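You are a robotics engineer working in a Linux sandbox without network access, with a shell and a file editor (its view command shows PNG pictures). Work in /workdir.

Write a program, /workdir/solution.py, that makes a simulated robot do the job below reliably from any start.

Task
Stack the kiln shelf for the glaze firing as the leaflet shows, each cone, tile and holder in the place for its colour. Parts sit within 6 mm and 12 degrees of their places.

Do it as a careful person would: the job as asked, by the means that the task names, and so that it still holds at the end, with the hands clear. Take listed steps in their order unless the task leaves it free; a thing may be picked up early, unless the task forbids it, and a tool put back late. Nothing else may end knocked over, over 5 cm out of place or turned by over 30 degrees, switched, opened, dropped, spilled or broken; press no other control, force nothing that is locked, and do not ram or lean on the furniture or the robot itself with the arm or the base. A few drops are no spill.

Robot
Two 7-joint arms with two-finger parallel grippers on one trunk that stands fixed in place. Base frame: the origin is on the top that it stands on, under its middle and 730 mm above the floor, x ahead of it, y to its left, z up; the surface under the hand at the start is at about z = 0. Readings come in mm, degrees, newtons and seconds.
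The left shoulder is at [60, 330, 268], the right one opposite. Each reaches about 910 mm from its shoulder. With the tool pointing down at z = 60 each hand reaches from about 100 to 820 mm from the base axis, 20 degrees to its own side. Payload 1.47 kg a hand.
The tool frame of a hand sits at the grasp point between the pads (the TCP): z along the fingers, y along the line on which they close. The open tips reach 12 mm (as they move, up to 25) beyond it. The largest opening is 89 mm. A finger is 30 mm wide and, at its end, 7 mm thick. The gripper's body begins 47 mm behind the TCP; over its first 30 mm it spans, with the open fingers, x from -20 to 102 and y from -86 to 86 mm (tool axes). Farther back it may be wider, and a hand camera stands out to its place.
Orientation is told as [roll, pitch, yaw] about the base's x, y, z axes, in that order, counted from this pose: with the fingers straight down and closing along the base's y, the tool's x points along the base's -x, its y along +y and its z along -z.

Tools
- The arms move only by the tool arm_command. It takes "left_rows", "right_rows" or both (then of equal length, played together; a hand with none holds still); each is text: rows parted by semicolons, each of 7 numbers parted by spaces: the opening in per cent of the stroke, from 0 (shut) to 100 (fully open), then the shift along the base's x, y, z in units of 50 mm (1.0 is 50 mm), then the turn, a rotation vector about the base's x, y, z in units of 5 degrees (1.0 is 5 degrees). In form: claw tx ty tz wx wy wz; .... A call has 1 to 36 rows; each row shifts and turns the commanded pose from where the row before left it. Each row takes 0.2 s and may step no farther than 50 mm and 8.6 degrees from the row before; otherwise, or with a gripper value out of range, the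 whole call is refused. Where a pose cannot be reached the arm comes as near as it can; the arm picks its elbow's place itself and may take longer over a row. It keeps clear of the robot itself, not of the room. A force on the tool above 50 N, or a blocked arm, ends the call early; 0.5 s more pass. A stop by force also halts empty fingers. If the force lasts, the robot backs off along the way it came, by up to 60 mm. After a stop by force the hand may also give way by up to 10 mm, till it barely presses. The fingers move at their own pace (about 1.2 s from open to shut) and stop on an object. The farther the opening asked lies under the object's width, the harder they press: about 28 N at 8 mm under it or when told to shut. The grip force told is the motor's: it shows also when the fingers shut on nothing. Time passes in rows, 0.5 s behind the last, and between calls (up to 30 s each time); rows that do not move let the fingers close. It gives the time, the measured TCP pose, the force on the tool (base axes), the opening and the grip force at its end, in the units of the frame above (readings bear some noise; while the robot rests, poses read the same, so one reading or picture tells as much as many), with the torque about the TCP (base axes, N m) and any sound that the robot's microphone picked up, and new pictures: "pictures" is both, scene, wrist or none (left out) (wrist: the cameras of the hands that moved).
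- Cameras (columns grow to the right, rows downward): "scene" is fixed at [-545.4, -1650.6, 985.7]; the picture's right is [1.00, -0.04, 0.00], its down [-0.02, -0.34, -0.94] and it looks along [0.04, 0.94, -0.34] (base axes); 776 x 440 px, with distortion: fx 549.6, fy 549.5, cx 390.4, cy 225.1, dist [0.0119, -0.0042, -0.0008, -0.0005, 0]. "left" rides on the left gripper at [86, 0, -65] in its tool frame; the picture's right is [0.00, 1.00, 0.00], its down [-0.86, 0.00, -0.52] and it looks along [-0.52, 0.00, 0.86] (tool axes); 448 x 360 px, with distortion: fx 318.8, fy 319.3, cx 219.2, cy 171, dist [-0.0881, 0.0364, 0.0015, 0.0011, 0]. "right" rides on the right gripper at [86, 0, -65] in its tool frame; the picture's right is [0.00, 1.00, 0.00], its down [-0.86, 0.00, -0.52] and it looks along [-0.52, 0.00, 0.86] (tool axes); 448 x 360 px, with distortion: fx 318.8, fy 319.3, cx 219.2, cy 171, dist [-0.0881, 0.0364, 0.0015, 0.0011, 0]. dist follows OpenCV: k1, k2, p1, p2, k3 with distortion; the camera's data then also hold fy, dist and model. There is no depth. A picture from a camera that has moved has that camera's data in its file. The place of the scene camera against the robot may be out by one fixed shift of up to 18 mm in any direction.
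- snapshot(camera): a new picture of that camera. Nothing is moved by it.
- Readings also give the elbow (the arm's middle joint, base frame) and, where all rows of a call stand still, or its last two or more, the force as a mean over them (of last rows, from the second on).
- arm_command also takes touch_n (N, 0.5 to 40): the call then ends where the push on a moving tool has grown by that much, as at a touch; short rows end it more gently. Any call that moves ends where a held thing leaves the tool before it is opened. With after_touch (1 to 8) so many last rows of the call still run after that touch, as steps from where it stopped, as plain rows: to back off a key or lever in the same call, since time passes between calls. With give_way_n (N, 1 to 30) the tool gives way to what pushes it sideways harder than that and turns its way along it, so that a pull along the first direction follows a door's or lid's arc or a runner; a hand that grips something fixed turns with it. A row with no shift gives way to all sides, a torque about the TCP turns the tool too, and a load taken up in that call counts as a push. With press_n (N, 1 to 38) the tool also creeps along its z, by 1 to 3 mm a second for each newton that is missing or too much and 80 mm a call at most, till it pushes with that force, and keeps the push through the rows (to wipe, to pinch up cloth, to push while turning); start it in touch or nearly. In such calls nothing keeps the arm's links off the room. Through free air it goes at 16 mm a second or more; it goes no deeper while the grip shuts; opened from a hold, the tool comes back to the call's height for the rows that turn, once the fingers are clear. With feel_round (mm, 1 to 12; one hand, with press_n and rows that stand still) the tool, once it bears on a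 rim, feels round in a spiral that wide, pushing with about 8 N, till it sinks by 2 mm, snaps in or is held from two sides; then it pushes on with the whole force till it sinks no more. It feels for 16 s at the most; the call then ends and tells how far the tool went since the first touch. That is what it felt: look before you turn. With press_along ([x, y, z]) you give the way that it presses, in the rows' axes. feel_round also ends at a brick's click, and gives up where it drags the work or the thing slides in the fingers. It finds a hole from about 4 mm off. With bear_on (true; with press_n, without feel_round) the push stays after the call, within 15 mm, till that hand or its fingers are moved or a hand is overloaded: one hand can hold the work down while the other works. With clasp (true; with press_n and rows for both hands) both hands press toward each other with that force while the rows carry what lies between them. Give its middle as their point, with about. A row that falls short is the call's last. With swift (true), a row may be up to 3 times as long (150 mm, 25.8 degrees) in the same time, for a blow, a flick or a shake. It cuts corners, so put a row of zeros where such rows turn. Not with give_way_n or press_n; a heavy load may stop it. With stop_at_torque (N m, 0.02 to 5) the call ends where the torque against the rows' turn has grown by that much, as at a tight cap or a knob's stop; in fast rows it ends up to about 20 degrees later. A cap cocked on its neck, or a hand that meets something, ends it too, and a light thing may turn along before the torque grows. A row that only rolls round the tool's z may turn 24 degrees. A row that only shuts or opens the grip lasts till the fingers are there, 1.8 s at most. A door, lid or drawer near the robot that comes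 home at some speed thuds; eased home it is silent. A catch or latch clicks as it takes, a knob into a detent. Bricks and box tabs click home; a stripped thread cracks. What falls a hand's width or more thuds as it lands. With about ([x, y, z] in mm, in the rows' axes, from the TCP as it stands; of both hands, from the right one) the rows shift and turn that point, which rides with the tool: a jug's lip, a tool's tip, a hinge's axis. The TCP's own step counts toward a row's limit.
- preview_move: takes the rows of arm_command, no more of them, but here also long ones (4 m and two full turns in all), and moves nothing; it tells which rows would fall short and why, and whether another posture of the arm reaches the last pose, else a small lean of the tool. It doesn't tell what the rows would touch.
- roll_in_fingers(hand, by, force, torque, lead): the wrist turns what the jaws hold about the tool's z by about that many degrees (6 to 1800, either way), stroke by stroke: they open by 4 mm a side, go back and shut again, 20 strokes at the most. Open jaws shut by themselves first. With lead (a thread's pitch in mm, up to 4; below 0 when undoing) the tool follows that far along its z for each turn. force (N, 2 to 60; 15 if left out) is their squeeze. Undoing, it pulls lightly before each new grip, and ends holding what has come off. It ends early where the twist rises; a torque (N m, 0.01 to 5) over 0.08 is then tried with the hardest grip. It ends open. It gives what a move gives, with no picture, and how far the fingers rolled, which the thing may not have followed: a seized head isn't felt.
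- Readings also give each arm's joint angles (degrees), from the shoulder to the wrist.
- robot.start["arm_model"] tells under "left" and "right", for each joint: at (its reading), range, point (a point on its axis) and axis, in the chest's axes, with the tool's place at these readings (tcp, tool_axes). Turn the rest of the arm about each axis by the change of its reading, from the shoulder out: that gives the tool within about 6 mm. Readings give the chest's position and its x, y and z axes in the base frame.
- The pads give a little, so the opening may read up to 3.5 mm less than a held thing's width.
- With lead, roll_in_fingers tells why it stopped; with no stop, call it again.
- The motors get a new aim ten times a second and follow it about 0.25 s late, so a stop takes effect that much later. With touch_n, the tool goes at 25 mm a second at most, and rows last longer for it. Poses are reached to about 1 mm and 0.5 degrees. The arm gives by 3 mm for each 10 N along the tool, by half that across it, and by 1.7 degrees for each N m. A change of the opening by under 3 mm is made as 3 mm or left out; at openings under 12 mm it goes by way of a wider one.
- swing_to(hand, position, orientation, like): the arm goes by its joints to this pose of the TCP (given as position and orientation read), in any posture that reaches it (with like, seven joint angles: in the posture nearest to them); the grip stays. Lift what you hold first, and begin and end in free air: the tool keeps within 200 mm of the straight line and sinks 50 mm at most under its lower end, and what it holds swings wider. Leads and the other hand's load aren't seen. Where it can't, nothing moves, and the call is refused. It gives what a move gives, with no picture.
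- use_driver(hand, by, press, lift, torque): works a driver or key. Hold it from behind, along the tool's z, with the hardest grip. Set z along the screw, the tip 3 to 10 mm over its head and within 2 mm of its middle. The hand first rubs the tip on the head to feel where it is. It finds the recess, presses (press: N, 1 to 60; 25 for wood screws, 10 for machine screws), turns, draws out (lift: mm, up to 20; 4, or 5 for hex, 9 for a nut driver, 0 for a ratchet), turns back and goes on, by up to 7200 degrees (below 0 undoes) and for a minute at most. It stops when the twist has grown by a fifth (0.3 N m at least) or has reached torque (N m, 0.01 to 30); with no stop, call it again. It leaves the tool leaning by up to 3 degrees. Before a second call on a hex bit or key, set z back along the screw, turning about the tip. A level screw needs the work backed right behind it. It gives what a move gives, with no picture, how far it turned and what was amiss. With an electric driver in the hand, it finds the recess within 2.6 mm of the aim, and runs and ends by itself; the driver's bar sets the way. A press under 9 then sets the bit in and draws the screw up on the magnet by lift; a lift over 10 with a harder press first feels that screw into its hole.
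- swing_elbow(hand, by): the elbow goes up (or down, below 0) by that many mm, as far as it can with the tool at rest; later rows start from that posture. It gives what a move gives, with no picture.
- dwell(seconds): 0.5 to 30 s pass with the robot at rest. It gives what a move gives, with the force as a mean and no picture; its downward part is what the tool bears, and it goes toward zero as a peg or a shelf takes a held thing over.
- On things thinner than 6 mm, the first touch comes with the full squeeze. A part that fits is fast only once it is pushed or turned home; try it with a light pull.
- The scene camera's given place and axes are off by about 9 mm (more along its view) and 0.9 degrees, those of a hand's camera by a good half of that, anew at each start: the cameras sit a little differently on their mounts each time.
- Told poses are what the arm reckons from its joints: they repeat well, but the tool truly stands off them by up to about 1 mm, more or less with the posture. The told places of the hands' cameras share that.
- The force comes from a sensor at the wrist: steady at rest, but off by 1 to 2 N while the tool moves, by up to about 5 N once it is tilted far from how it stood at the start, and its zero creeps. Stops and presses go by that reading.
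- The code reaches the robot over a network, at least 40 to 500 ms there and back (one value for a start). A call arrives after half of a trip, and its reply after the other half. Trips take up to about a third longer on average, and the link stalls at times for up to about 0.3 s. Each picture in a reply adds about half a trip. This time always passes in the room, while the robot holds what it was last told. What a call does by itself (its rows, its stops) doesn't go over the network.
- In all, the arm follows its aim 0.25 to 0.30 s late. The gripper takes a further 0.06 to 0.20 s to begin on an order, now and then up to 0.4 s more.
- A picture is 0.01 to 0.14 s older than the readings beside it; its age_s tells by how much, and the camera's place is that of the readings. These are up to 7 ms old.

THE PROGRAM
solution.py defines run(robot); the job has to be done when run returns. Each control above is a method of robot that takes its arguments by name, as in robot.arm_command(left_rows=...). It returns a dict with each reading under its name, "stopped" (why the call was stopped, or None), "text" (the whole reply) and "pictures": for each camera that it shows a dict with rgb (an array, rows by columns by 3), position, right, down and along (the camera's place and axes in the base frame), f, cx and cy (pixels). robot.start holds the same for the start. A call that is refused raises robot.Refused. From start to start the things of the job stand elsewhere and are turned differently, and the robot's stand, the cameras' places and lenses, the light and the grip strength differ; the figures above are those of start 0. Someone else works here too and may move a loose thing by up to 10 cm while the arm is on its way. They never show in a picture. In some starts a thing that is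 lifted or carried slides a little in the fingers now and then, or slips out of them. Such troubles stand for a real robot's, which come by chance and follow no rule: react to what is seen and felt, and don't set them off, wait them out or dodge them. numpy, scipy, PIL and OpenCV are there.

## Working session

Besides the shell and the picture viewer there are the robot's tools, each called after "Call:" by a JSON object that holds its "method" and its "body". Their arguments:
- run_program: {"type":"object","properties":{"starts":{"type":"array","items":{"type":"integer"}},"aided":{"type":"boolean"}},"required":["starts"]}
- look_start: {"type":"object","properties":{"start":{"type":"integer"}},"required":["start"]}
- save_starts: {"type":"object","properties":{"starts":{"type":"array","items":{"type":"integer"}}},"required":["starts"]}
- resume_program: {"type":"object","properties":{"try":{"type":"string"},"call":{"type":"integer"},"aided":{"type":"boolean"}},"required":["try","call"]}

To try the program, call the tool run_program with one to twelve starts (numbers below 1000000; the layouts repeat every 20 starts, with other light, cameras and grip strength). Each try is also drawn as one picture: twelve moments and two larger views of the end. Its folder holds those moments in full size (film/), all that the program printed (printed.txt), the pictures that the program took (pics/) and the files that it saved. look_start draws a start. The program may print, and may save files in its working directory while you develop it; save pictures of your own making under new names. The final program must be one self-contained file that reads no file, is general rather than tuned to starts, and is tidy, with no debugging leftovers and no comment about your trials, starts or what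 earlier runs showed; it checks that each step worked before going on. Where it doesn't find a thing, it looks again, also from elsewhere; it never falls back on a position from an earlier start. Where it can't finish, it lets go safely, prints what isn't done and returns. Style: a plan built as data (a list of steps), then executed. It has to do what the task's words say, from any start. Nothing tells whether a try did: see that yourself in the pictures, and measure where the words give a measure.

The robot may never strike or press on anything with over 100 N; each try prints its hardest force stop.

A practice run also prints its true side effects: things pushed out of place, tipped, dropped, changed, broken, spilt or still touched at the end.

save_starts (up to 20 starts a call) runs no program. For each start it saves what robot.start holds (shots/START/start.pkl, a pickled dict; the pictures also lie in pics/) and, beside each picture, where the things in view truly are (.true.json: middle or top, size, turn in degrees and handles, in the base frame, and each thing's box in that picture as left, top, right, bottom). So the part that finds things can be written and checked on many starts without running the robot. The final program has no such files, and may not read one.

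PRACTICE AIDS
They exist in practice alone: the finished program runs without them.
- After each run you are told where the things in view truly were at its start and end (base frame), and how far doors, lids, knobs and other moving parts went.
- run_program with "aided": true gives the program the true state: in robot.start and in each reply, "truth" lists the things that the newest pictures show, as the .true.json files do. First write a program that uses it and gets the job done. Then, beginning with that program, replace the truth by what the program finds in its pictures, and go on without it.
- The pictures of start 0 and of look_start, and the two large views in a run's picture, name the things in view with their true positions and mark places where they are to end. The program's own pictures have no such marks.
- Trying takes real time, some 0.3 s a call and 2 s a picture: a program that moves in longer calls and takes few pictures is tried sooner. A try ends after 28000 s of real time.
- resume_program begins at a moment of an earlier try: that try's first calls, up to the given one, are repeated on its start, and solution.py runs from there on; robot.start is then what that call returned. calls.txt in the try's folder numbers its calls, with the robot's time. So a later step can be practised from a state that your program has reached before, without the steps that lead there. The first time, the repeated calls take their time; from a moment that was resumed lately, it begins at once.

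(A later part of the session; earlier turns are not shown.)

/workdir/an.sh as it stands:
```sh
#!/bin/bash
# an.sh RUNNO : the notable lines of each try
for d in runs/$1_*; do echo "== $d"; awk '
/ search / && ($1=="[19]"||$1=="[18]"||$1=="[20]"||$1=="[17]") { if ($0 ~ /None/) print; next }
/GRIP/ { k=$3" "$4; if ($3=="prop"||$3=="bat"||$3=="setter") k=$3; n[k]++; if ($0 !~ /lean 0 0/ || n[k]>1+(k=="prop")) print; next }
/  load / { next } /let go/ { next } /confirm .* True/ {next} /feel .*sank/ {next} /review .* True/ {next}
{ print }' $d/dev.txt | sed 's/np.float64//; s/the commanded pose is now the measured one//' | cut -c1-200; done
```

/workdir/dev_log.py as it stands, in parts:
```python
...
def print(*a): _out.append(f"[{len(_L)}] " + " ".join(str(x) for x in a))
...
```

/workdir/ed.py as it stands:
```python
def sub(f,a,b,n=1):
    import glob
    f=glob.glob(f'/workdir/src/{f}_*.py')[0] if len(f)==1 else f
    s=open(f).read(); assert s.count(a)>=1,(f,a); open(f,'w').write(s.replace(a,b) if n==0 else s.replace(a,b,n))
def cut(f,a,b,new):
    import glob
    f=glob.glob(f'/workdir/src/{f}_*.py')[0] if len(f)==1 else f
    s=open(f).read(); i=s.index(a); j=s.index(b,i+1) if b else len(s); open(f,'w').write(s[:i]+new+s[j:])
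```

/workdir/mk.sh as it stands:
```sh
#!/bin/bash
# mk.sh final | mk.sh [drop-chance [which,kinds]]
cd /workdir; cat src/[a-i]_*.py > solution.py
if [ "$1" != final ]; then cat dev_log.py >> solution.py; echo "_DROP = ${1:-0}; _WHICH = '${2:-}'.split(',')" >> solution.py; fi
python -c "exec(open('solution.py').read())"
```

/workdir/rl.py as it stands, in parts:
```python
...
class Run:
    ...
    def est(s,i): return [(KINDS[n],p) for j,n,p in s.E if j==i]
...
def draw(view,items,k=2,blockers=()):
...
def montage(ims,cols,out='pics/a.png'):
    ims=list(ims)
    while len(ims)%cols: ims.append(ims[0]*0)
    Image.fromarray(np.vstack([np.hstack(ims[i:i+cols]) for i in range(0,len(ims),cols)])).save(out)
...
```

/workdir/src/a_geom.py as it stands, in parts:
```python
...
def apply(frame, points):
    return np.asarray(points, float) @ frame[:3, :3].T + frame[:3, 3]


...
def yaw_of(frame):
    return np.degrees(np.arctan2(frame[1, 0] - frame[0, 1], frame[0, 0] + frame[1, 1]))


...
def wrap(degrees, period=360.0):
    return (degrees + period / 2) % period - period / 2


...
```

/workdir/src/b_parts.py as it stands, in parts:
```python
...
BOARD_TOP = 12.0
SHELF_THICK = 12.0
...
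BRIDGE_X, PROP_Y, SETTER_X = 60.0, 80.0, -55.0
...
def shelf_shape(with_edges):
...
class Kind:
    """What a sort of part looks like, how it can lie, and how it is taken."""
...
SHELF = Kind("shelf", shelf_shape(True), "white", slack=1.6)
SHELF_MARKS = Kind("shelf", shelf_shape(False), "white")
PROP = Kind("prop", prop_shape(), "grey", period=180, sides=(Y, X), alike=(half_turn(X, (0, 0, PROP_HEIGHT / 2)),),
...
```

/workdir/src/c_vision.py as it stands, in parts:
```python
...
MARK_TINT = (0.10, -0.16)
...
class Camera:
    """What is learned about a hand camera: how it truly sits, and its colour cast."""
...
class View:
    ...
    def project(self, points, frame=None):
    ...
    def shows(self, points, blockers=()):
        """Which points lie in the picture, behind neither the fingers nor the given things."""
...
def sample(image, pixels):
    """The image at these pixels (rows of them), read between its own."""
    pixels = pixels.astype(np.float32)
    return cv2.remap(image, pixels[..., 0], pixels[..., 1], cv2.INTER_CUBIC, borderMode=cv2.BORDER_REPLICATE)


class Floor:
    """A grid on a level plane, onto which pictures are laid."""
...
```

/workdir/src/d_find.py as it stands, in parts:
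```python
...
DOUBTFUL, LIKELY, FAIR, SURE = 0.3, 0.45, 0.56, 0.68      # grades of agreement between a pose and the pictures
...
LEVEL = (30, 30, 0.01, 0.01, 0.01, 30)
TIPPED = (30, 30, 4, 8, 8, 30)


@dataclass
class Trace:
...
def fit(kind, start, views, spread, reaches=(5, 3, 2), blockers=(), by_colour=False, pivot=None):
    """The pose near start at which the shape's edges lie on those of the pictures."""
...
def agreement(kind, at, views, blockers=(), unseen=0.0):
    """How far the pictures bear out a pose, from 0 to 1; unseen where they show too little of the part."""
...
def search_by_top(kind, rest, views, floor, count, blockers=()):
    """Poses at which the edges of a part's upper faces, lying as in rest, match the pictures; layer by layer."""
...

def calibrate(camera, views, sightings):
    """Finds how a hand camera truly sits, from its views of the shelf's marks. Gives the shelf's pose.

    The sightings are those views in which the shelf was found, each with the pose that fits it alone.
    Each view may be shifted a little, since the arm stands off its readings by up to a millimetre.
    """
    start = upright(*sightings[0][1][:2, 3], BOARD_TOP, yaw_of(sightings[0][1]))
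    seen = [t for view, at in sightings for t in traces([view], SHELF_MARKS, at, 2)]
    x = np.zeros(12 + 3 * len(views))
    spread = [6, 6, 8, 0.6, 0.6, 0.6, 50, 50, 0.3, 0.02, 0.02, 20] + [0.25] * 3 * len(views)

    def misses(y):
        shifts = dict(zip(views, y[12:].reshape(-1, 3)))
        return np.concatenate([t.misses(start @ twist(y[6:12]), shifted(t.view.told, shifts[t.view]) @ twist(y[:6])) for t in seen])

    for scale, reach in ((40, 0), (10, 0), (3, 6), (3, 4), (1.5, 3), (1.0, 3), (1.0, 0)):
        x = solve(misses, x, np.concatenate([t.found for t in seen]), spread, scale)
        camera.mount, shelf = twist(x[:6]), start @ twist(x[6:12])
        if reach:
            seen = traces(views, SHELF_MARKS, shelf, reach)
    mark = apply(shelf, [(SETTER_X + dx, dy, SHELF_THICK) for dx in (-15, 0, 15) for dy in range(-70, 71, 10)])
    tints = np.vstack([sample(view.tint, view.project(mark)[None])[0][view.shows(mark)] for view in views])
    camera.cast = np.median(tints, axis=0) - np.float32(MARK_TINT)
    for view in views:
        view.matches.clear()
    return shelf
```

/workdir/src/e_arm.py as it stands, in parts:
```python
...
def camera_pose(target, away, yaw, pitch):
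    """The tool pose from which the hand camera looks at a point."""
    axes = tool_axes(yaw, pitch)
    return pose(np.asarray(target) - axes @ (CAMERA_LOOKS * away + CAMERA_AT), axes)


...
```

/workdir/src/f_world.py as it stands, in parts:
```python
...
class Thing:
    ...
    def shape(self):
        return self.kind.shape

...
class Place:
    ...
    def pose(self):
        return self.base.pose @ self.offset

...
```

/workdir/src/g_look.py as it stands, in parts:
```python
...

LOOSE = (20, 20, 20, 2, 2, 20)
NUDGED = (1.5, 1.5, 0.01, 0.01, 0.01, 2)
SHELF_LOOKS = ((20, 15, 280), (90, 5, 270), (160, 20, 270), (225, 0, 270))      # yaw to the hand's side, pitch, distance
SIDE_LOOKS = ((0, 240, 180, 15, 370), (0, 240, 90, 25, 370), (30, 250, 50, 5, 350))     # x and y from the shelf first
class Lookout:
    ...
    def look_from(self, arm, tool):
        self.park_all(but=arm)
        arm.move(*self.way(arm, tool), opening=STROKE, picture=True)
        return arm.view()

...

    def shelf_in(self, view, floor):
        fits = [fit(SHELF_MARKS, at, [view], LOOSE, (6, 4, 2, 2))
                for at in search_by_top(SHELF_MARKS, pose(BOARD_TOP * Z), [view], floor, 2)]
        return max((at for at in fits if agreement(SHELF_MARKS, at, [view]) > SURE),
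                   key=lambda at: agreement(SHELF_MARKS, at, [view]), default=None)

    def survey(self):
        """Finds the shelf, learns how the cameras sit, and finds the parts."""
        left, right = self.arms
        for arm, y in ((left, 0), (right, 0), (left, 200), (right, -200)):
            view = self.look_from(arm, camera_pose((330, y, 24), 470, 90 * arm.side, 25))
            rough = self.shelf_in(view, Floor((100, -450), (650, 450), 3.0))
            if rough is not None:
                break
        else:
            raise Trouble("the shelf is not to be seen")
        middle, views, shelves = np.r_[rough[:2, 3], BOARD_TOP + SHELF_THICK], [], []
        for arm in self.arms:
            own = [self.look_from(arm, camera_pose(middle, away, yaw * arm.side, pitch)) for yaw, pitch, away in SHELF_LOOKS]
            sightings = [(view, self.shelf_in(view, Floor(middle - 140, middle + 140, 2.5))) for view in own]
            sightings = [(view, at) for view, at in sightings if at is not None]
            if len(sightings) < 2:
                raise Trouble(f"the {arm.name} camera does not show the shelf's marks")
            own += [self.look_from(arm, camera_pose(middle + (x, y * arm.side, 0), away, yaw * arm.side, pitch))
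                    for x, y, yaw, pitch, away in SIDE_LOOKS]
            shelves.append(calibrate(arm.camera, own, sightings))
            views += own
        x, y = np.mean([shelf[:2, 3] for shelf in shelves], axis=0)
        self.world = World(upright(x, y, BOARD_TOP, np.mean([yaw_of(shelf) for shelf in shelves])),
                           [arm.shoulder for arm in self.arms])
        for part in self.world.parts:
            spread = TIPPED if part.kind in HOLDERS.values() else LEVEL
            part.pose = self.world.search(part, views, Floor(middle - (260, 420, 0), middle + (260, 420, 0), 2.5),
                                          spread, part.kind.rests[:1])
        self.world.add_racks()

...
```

```bash
cd /workdir && cat > /tmp/e.py <<'E'
from ed import *
sub('b','SHELF_MARKS = Kind("shelf", shelf_shape(False), "white")','SHELF_MARKS = Kind("shelf", shelf_shape(False), "")')
sub('d','''def calibrate(camera, views, sightings):
''','''def on_mark(view, image, shelf):
    """What an image of a view holds within the setter's mark on the shelf."""
    mark = apply(shelf, [(SETTER_X + dx, dy, SHELF_THICK) for dx in (-15, 0, 15) for dy in range(-70, 71, 10)])
    return sample(image, view.project(mark)[None])[0][view.shows(mark)]


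def shelf_in(view, floor):
    """The pose at which a view shows the shelf's marks, darker than the rest of it; or None. Needs no colours."""
    fits = [fit(SHELF_MARKS, at, [view], LOOSE, (6, 4, 2, 2))
            for at in search_by_top(SHELF_MARKS, pose(BOARD_TOP * Z), [view], floor, 2)]
    for score, at in sorted(((agreement(SHELF_MARKS, at, [view]), at) for at in fits), key=lambda result: -result[0]):
        light = sample(view.channels[..., 0], view.project(apply(at, SHELF.shape.skin))[None])
        dark = on_mark(view, view.channels[..., 0], at)
        if score > SURE and len(dark) and np.percentile(light, 30) > 1.3 * np.median(dark):
            return at
    return None


def calibrate(camera, views, sightings):
''')
sub('d','''    mark = apply(shelf, [(SETTER_X + dx, dy, SHELF_THICK) for dx in (-15, 0, 15) for dy in range(-70, 71, 10)])
    tints = np.vstack([sample(view.tint, view.project(mark)[None])[0][view.shows(mark)] for view in views])
    camera.cast = np.median(tints, axis=0) - np.float32(MARK_TINT)
    for view in views:
        view.matches.clear()
''','''    camera.cast = np.median(np.vstack([on_mark(view, view.tint, shelf) for view in views]), axis=0) - np.float32(MARK_TINT)
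''')
sub('d','''TIPPED = (30, 30, 4, 8, 8, 30)
''','''TIPPED = (30, 30, 4, 8, 8, 30)
LOOSE = (20, 20, 20, 2, 2, 20)
NUDGED = (1.5, 1.5, 0.01, 0.01, 0.01, 2)
''')
sub('g','''LOOSE = (20, 20, 20, 2, 2, 20)
NUDGED = (1.5, 1.5, 0.01, 0.01, 0.01, 2)
''','')
cut('g','    def shelf_in(self','    def survey(self','')
sub('g','self.shelf_in(','shelf_in(',0)
sub('g','''        middle, views, shelves = np.r_[rough[:2, 3], BOARD_TOP + SHELF_THICK], [], []
        for arm in self.arms:
            own = [self.look_from(arm, camera_pose(middle, away, yaw * arm.side, pitch)) for yaw, pitch, away in SHELF_LOOKS]
''','''        middle, views, shelves = np.r_[rough[:2, 3], BOARD_TOP + SHELF_THICK], [], []
        turn_by = wrap(11 * next(self.rounds), 30)
        for arm in self.arms:
            own = [self.look_from(arm, camera_pose(middle, away, (yaw + turn_by) * arm.side, pitch))
                   for yaw, pitch, away in SHELF_LOOKS]
''')
E
python /tmp/e.py; cat > /tmp/q.py <<'E'
from rl import *
import os
rat=[]
for d in sorted(glob.glob('runs/0[12]*/est.pkl')):
    name=d.split('/')[1]
    R=Run(name)
    for h in R.cams: R.cams[h]=Camera()
    calls=[i+1 for i,(n,k,r) in enumerate(R.L[:22]) if r.get('pictures')][:15]
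    T=[t for c in calls for t in R.L[c-1][2].get('truth',[]) if 'shelf' in t['name']]
    if not T or len(calls)<15: continue
    mid=np.array(T[0]['centre'],float); out=[]
    for k in (0,1,2,3,4,8,9,10,11):
        v=R.view(calls[k])
        at=shelf_in(v,Floor(mid-140,mid+140,2.5) if k else Floor((100, -450), (650, 450), 3.0))
        if at is None: out.append('None'); continue
        light = sample(v.channels[..., 0], v.project(apply(at, SHELF.shape.skin))[None]); dark = on_mark(v, v.channels[..., 0], at)
        rat.append((np.percentile(light,30)/np.median(dark),agreement(SHELF_MARKS,at,[v])))
        if np.linalg.norm(at[:2,3]-mid[:2])>20 or abs(yaw_of(at))>4: out.append(f'BAD {k} {at[:3,3]}')
    if out: print(name,out)
rat=np.array(rat); print(len(rat),np.percentile(rat,[0,1,10,50,100],axis=0))
E
time python /tmp/q.py
```

```text
012_start2 ['None']
013_start2 ['None']
023_start1009 ['None']
025_start1019 ['None']
026_start1019 ['None']
364 [[1.59 0.68]
 [1.59 0.72]
 [1.67 0.91]
 [1.75 0.96]
 [1.9  0.99]]
real	0m37.664s
user	0m35.010s
sys	0m2.379s
```

```bash
cd /workdir && cat > /tmp/q.py <<'E'
from rl import *
ims=[]
for name in '012_start2 023_start1009 026_start1019'.split():
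    R=Run(name)
    for h in R.cams: R.cams[h]=Camera()
    calls=[i+1 for i,(n,k,r) in enumerate(R.L[:22]) if r.get('pictures')][:15]
    T=[t for c in calls for t in R.L[c-1][2].get('truth',[]) if 'shelf' in t['name']]
    mid=np.array(T[0]['centre'],float)
    for k in (0,1,2,3,4,8,9,10,11):
        v=R.view(calls[k]); fl=Floor(mid-140,mid+140,2.5) if k else Floor((100, -450), (650, 450), 3.0)
        if shelf_in(v,fl) is None:
            fits=[fit(SHELF_MARKS, at, [v], LOOSE, (6, 4, 2, 2)) for at in search_by_top(SHELF_MARKS, pose(BOARD_TOP * Z), [v], fl, 2)]
            print(name,k,[(at[:3,3].round(),round(yaw_of(at)),round(agreement(SHELF_MARKS,at,[v]),2)) for at in fits],mid)
            ims.append(draw(v,[(SHELF_MARKS,fits[0])],1.1))
montage(ims,3)
E
python /tmp/q.py
```

```text
012_start2 4 [(array([353., -67.,  12.]), 0, np.float64(0.67)), (array([289., -73.,   7.]), 0, np.float64(0.53))] [353. -75.  18.]
023_start1009 4 [(array([352.,  31.,  11.]), 0, np.float64(0.67)), (array([241.,  22.,   7.]), -179, np.float64(0.63))] [353.  25.  18.]
026_start1019 8 [(array([339.,  61.,  54.]), 178, np.float64(0.63)), (array([298.,  43.,  27.]), -91, np.float64(0.78))] [303.  25.  18.]
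```

View /workdir/pics/a.png

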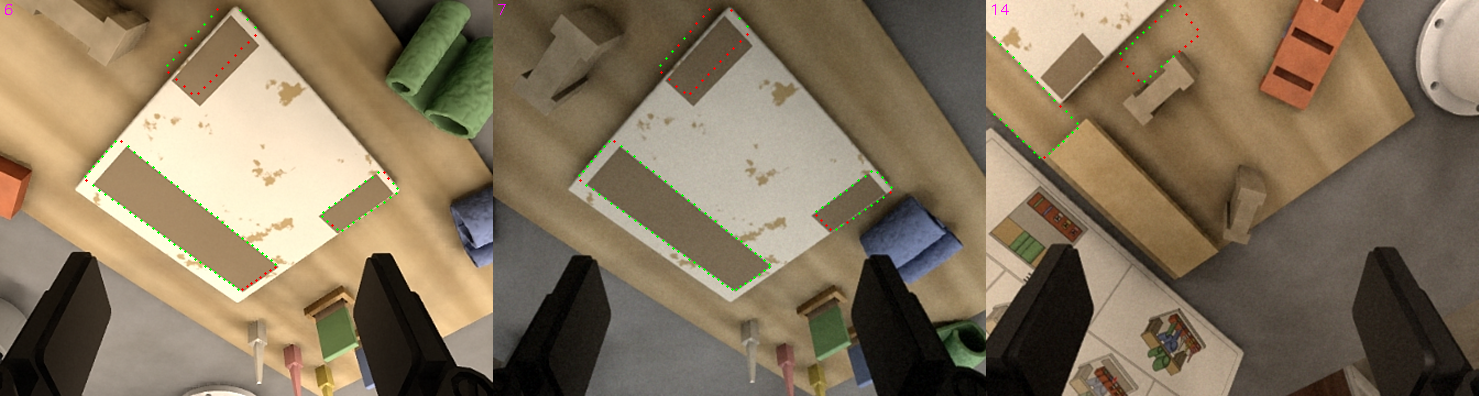

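```bash
cd /workdir && cat > /tmp/e.py <<'E'
from ed import *
sub('d','''    fits = [fit(SHELF_MARKS, at, [view], LOOSE, (6, 4, 2, 2))
            for at in search_by_top(SHELF_MARKS, pose(BOARD_TOP * Z), [view], floor, 2)]
''','''    fits = [fit(SHELF_MARKS, at @ pose((x, y, 0)), [view], LOOSE, (6, 4, 2, 2))
            for at in search_by_top(SHELF_MARKS, pose(BOARD_TOP * Z), [view], floor, 2)
            for x, y in ((0, 0), (-7, 0), (7, 0), (0, -7), (0, 7))]
''')
E
python /tmp/e.py; cat > /tmp/q.py <<'E'
from rl import *
import os
rat=[]
for d in sorted(glob.glob('runs/0[12]*/est.pkl')):
    name=d.split('/')[1]
    R=Run(name)
    for h in R.cams: R.cams[h]=Camera()
    calls=[i+1 for i,(n,k,r) in enumerate(R.L[:22]) if r.get('pictures')][:15]
    T=[t for c in calls for t in R.L[c-1][2].get('truth',[]) if 'shelf' in t['name']]
    if not T or len(calls)<15: continue
    mid=np.array(T[0]['centre'],float); out=[]
    for k in (0,1,2,3,4,8,9,10,11):
        v=R.view(calls[k])
        at=shelf_in(v,Floor(mid-140,mid+140,2.5) if k else Floor((100, -450), (650, 450), 3.0))
        if at is None: out.append('None'); continue
        light = sample(v.channels[..., 0], v.project(apply(at, SHELF.shape.skin))[None]); dark = on_mark(v, v.channels[..., 0], at)
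        rat.append((np.percentile(light,30)/np.median(dark),agreement(SHELF_MARKS,at,[v])))
        if np.linalg.norm(at[:2,3]-mid[:2])>20 or abs(yaw_of(at))>4: out.append(f'BAD {k} {at[:3,3]}')
    if out: print(name,out)
rat=np.array(rat); print(len(rat),np.percentile(rat,[0,1,10,50,100],axis=0))
E
time python /tmp/q.py; ./an.sh 026 | grep -v "Not done" | head -70
```

```text
025_start1019 ['None']
026_start1019 ['None']
367 [[1.59 0.69]
 [1.59 0.79]
 [1.67 0.92]
 [1.75 0.96]
 [1.9  0.99]]
== runs/026_start1019
[23] search blue holder ((0.8), [389.0, -191.0, 32.0], 171, 0) 
[23] search green holder ((0.82), [288.0, -279.0, 32.0], 106, 0) 
[23] search setter ((0.82), [161.0, 209.0, 21.0], 117, 0) 
[23] search bat ((0.8), [413.0, 241.0, 27.0], 0, 0) 
[23] search prop ((0.85), [325.0, 302.0, 39.0], 34, 0) 
[23] search prop ((0.77), [308.0, 171.0, 40.0], -180, 0) 
[23] search blue tile ((0.81), [269.0, -214.0, 42.0], 180, 0) 
[23] search green tile ((0.71), [269.0, -144.0, 42.0], 180, 0) 
[23] search pink cone ((0.81), [189.0, -179.0, 45.0], -1, 0) 
[23] search yellow cone ((0.8), [189.0, -239.0, 45.0], 1, 0) 
[23] search white cone ((0.81), [189.0, -119.0, 45.0], -1, 0) 
[33] INJECTED DROP at row 3
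[34] Trouble: the left arm stopped: the held thing left the tool (injected)
[46] search prop ((0.84), [302.0, 130.0, 33.0], 170, 71) err [ 0.5  0.6 -1.1] -10.3 tilt 71/73
[48] GRIP prop left w 56 yaw 77 90 lean 5 75 to [364. -54.  24.] open 76.0 76.0 cost 9.2 cpu 15
[67] GRIP prop left w 56 yaw 124 90 lean 0 0 to [363. 106.  24.] open 76.0 76.0 cost 0.4 cpu 16
[93] INJECTED DROP at row 6
[94] Trouble: the right arm stopped: the held thing left the tool (injected)
[109] search blue holder ((0.86), [415.0, -151.0, 32.0], -115, 0) err [0.9 1.1 0.1] 0.0 tilt 0/0
[111] GRIP blue holder right w 60 yaw 155 -90 lean 0 0 to [363.  26.  24.] open 80.0 80.0 cost 0.4 cpu 26
[122]   SLID 0.82 w 59.2 [-0.4 -0.2  2.5] 3.2 err [0.2 1.4 1.6] 0.3 tilt 3/3
[122]   carry interrupted
[140] INJECTED DROP at row 5
[141] Trouble: the left arm stopped: the held thing left the tool (injected)
[153] search bat ((0.76), [390.0, 264.0, 27.0], -21, 0) err [ 0.5  0.8 -0. ] 0.4 tilt 0/0
[155] GRIP bat left w 58 yaw -111 90 lean 0 0 to [363.  26.  79.] open 78.0 78.0 cost 1.1 cpu 30
[198] GRIP setter left w 45 yaw -153 90 lean -30 -30 to [248.  26.  24.] open 65.0 65.0 cost 13.7 cpu 33
[217] GRIP yellow cone left w 15 yaw 91 90 lean 30 30 to [248.  63.  33.] open 35.0 35.0 cost 10.4 cpu 34
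[237] GRIP pink cone left w 15 yaw 89 90 lean 15 15 to [248.  94.  33.] open 35.0 35.0 cost 5.7 cpu 36
[324] The shelf is stacked.
[324] cpu 44 calls 324 troubles 3
== runs/026_start1025
[30] INJECTED DROP at row 1
[31] Trouble: the right arm stopped: the held thing left the tool (injected)
[43] search prop ((0.85), [347.0, 31.0, 51.0], -171, 0) err [-0.1 -0.5 -0.5] 0.4 tilt 0/0
[62] GRIP prop left w 56 yaw 75 90 lean 0 0 to [363.  54.  24.] open 76.0 76.0 cost 0.4 cpu 18
[88] INJECTED DROP at row 4
[89] Trouble: the right arm stopped: the held thing left the tool (injected)
[100] search blue holder ((0.9), [376.0, -175.0, 32.0], 0, 0) err [ 0.  -0.8  0.2] -0.5 tilt 0/0
[102] GRIP blue holder right w 60 yaw 90 90 lean 0 0 to [363. -26.  24.] open 80.0 80.0 cost 2.1 cpu 29
[126] INJECTED DROP at row 3
[127] Trouble: the left arm stopped: the held thing left the tool (injected)
[139] search bat ((0.88), [402.0, 201.0, 27.0], -10, 0) err [ 0.4 -0.3 -0. ] -0.2 tilt 0/0
[141] GRIP bat left w 58 yaw 80 90 lean 0 0 to [363. -26.  79.] open 78.0 78.0 cost 1.1 cpu 32
[169] INJECTED DROP at row 2
[170] Trouble: the right arm stopped: the held thing left the tool (injected)
[185] search green holder ((0.88), [414.0, -225.0, 32.0], -10, 0) err [ 0.1 -1.8  0.2] 0.0 tilt 0/0
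[187] GRIP green holder right w 60 yaw -100 -90 lean 0 0 to [363. -26.  89.] open 80.0 80.0 cost 0.4 cpu 43
[206] GRIP setter right w 45 yaw -90 -90 lean 15 15 to [248. -26.  24.] open 65.0 65.0 cost 4.2 cpu 44
[230] GRIP yellow cone right w 15 yaw 179 180 lean -30 -30 to [ 369. -300.   12.] open 35.0 35.0 cost 11.2 cpu 51
[257] GRIP yellow cone right w 15 yaw -91 -90 lean 0 0 to [249.  11.  33.] open 35.0 35.0 cost 1.8 cpu 52
[278] GRIP pink cone left w 15 yaw 89 90 lean 30 30 to [249.  42.  33.] open 35.0 35.0 cost 9.3 cpu 54
[297] GRIP white cone left w 15 yaw 88 90 lean 15 15 to [249. -20.  33.] open 35.0 35.0 cost 5.7 cpu 55
[315] GRIP blue tile right w 6 yaw 180 180 lean -15 -15 to [249. -56.  31.] open 26.0 14.0 cost 4.7 cpu 57
[359] The shelf is stacked.
[359] cpu 61 calls 359 troubles 4
== runs/026_start1026
[30] INJECTED DROP at row 5
[31] Trouble: the left arm stopped: the held thing left the tool (injected)
[47] search prop ((0.68), [349.0, 167.0, 39.0], 55, 0) err [-0.7 -0.7 -0.5] -0.3 tilt 0/0
[47]   review white cone False 0.19 err [-0.4 -0.3  0. ] -1.8 tilt 0/0
[56] search white cone ((0.82), [237.0, -120.0, 45.0], 0, 0) err [-0.5 -0.2  0. ] -0.3 tilt 0/0
[67]   SLID 0.9 w 56.1 [0.7 0.9 5.3] 0.7 err [-1.1 -0.3  0.2] 0.3 tilt 0/1
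[67]   carry interrupted
[78] GRIP prop left w 56 yaw 171 90 lean 0 0 to [412. 105.  24.] open 76.0 76.0 cost 0.4 cpu 26
[86]   SLID 0.81 w 56.1 [-1.1  1.1  6.6] 0.1 err [-1.  -0.7  0.1] -0.4 tilt 0/0
[86]   carry interrupted
[105] INJECTED DROP at row 2
[106] Trouble: the right arm stopped: the held thing left the tool (injected)
real	0m58.044s
user	0m55.935s
sys	0m1.525s
```

```bash
cd /workdir && cat leafchk.py; ls runs | awk -F_ '{print $1}' | uniq -c; ls pics
```

```text
import pickle,numpy as np,cv2,json,os
from PIL import Image
def proj(p,P):
    q=(P-p['position'])@np.array([p['right'],p['down'],p['along']]).T
    x,y=q[...,0]/q[...,2],q[...,1]/q[...,2];k1,k2,p1,p2,k3=p['dist'];r=x*x+y*y;g=1+k1*r+k2*r*r
    return p['f']*(x*g+2*p1*x*y+p2*(r+2*x*x))+p['cx'],p['fy']*(y*g+p1*(r+2*y*y)+2*p2*x*y)+p['cy']
ims=[]
for s in sorted(map(int,os.listdir('shots'))):
    d=pickle.load(open(f'shots/{s}/start.pkl','rb'))
    T=json.load(open(f'shots/{s}/pics/000_left.true.json'))['things']
    L=[t for t in T if 'leaf' in t['name']][0]
    c=np.array(L['centre']); up=np.array([.589,0,.808])
    u,v=np.meshgrid(np.linspace(-55,-155,200),np.linspace(-70,-160,180))
    P=c+u[...,None]*np.array([0,1,0])+v[...,None]*up
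    x,y=proj(d['pictures']['left'],P)
    im=cv2.remap(d['pictures']['left']['rgb'],x.astype('f4'),y.astype('f4'),cv2.INTER_CUBIC)
    cv2.putText(im,str(s),(3,14),0,0.5,(255,0,0),1); ims.append(im)
    p=d['pictures']; 
    if s>=100: print(s,[ (p[h]['f'],p[h]['cx'],p[h]['cy'],p[h]['dist'][0],p[h]['rgb'].shape) for h in ('left',)],[t['centre'] for t in T if 'holder' in t['name'] or 'shelf' in t['name']])
Image.fromarray(np.vstack([np.hstack(ims[i:i+8]) for i in range(0,len(ims),8)])).save('pics/m.png')
      1 002
      1 003
      1 005
      1 006
      1 007
      2 008
     12 009
      1 010
      2 011
      4 012
      6 013
      1 014
      2 015
      1 016
      2 017
      1 018
      4 019
      1 020
      1 021
      2 022
      8 023
      4 024
      4 025
      4 026
a.png
b.png
m.png
m2.png
```

```bash
cd /workdir && ./mk.sh && ls runs/026_start1025; du -sh runs; df -h . | tail -1
```

```text
calls.txt
dev.txt
est.pkl
film
film.png
log.pkl
pics
printed.txt
search.pkl
solution.py
5.4G	runs
/dev/vda        252G  7.4G   74G  10% /
```

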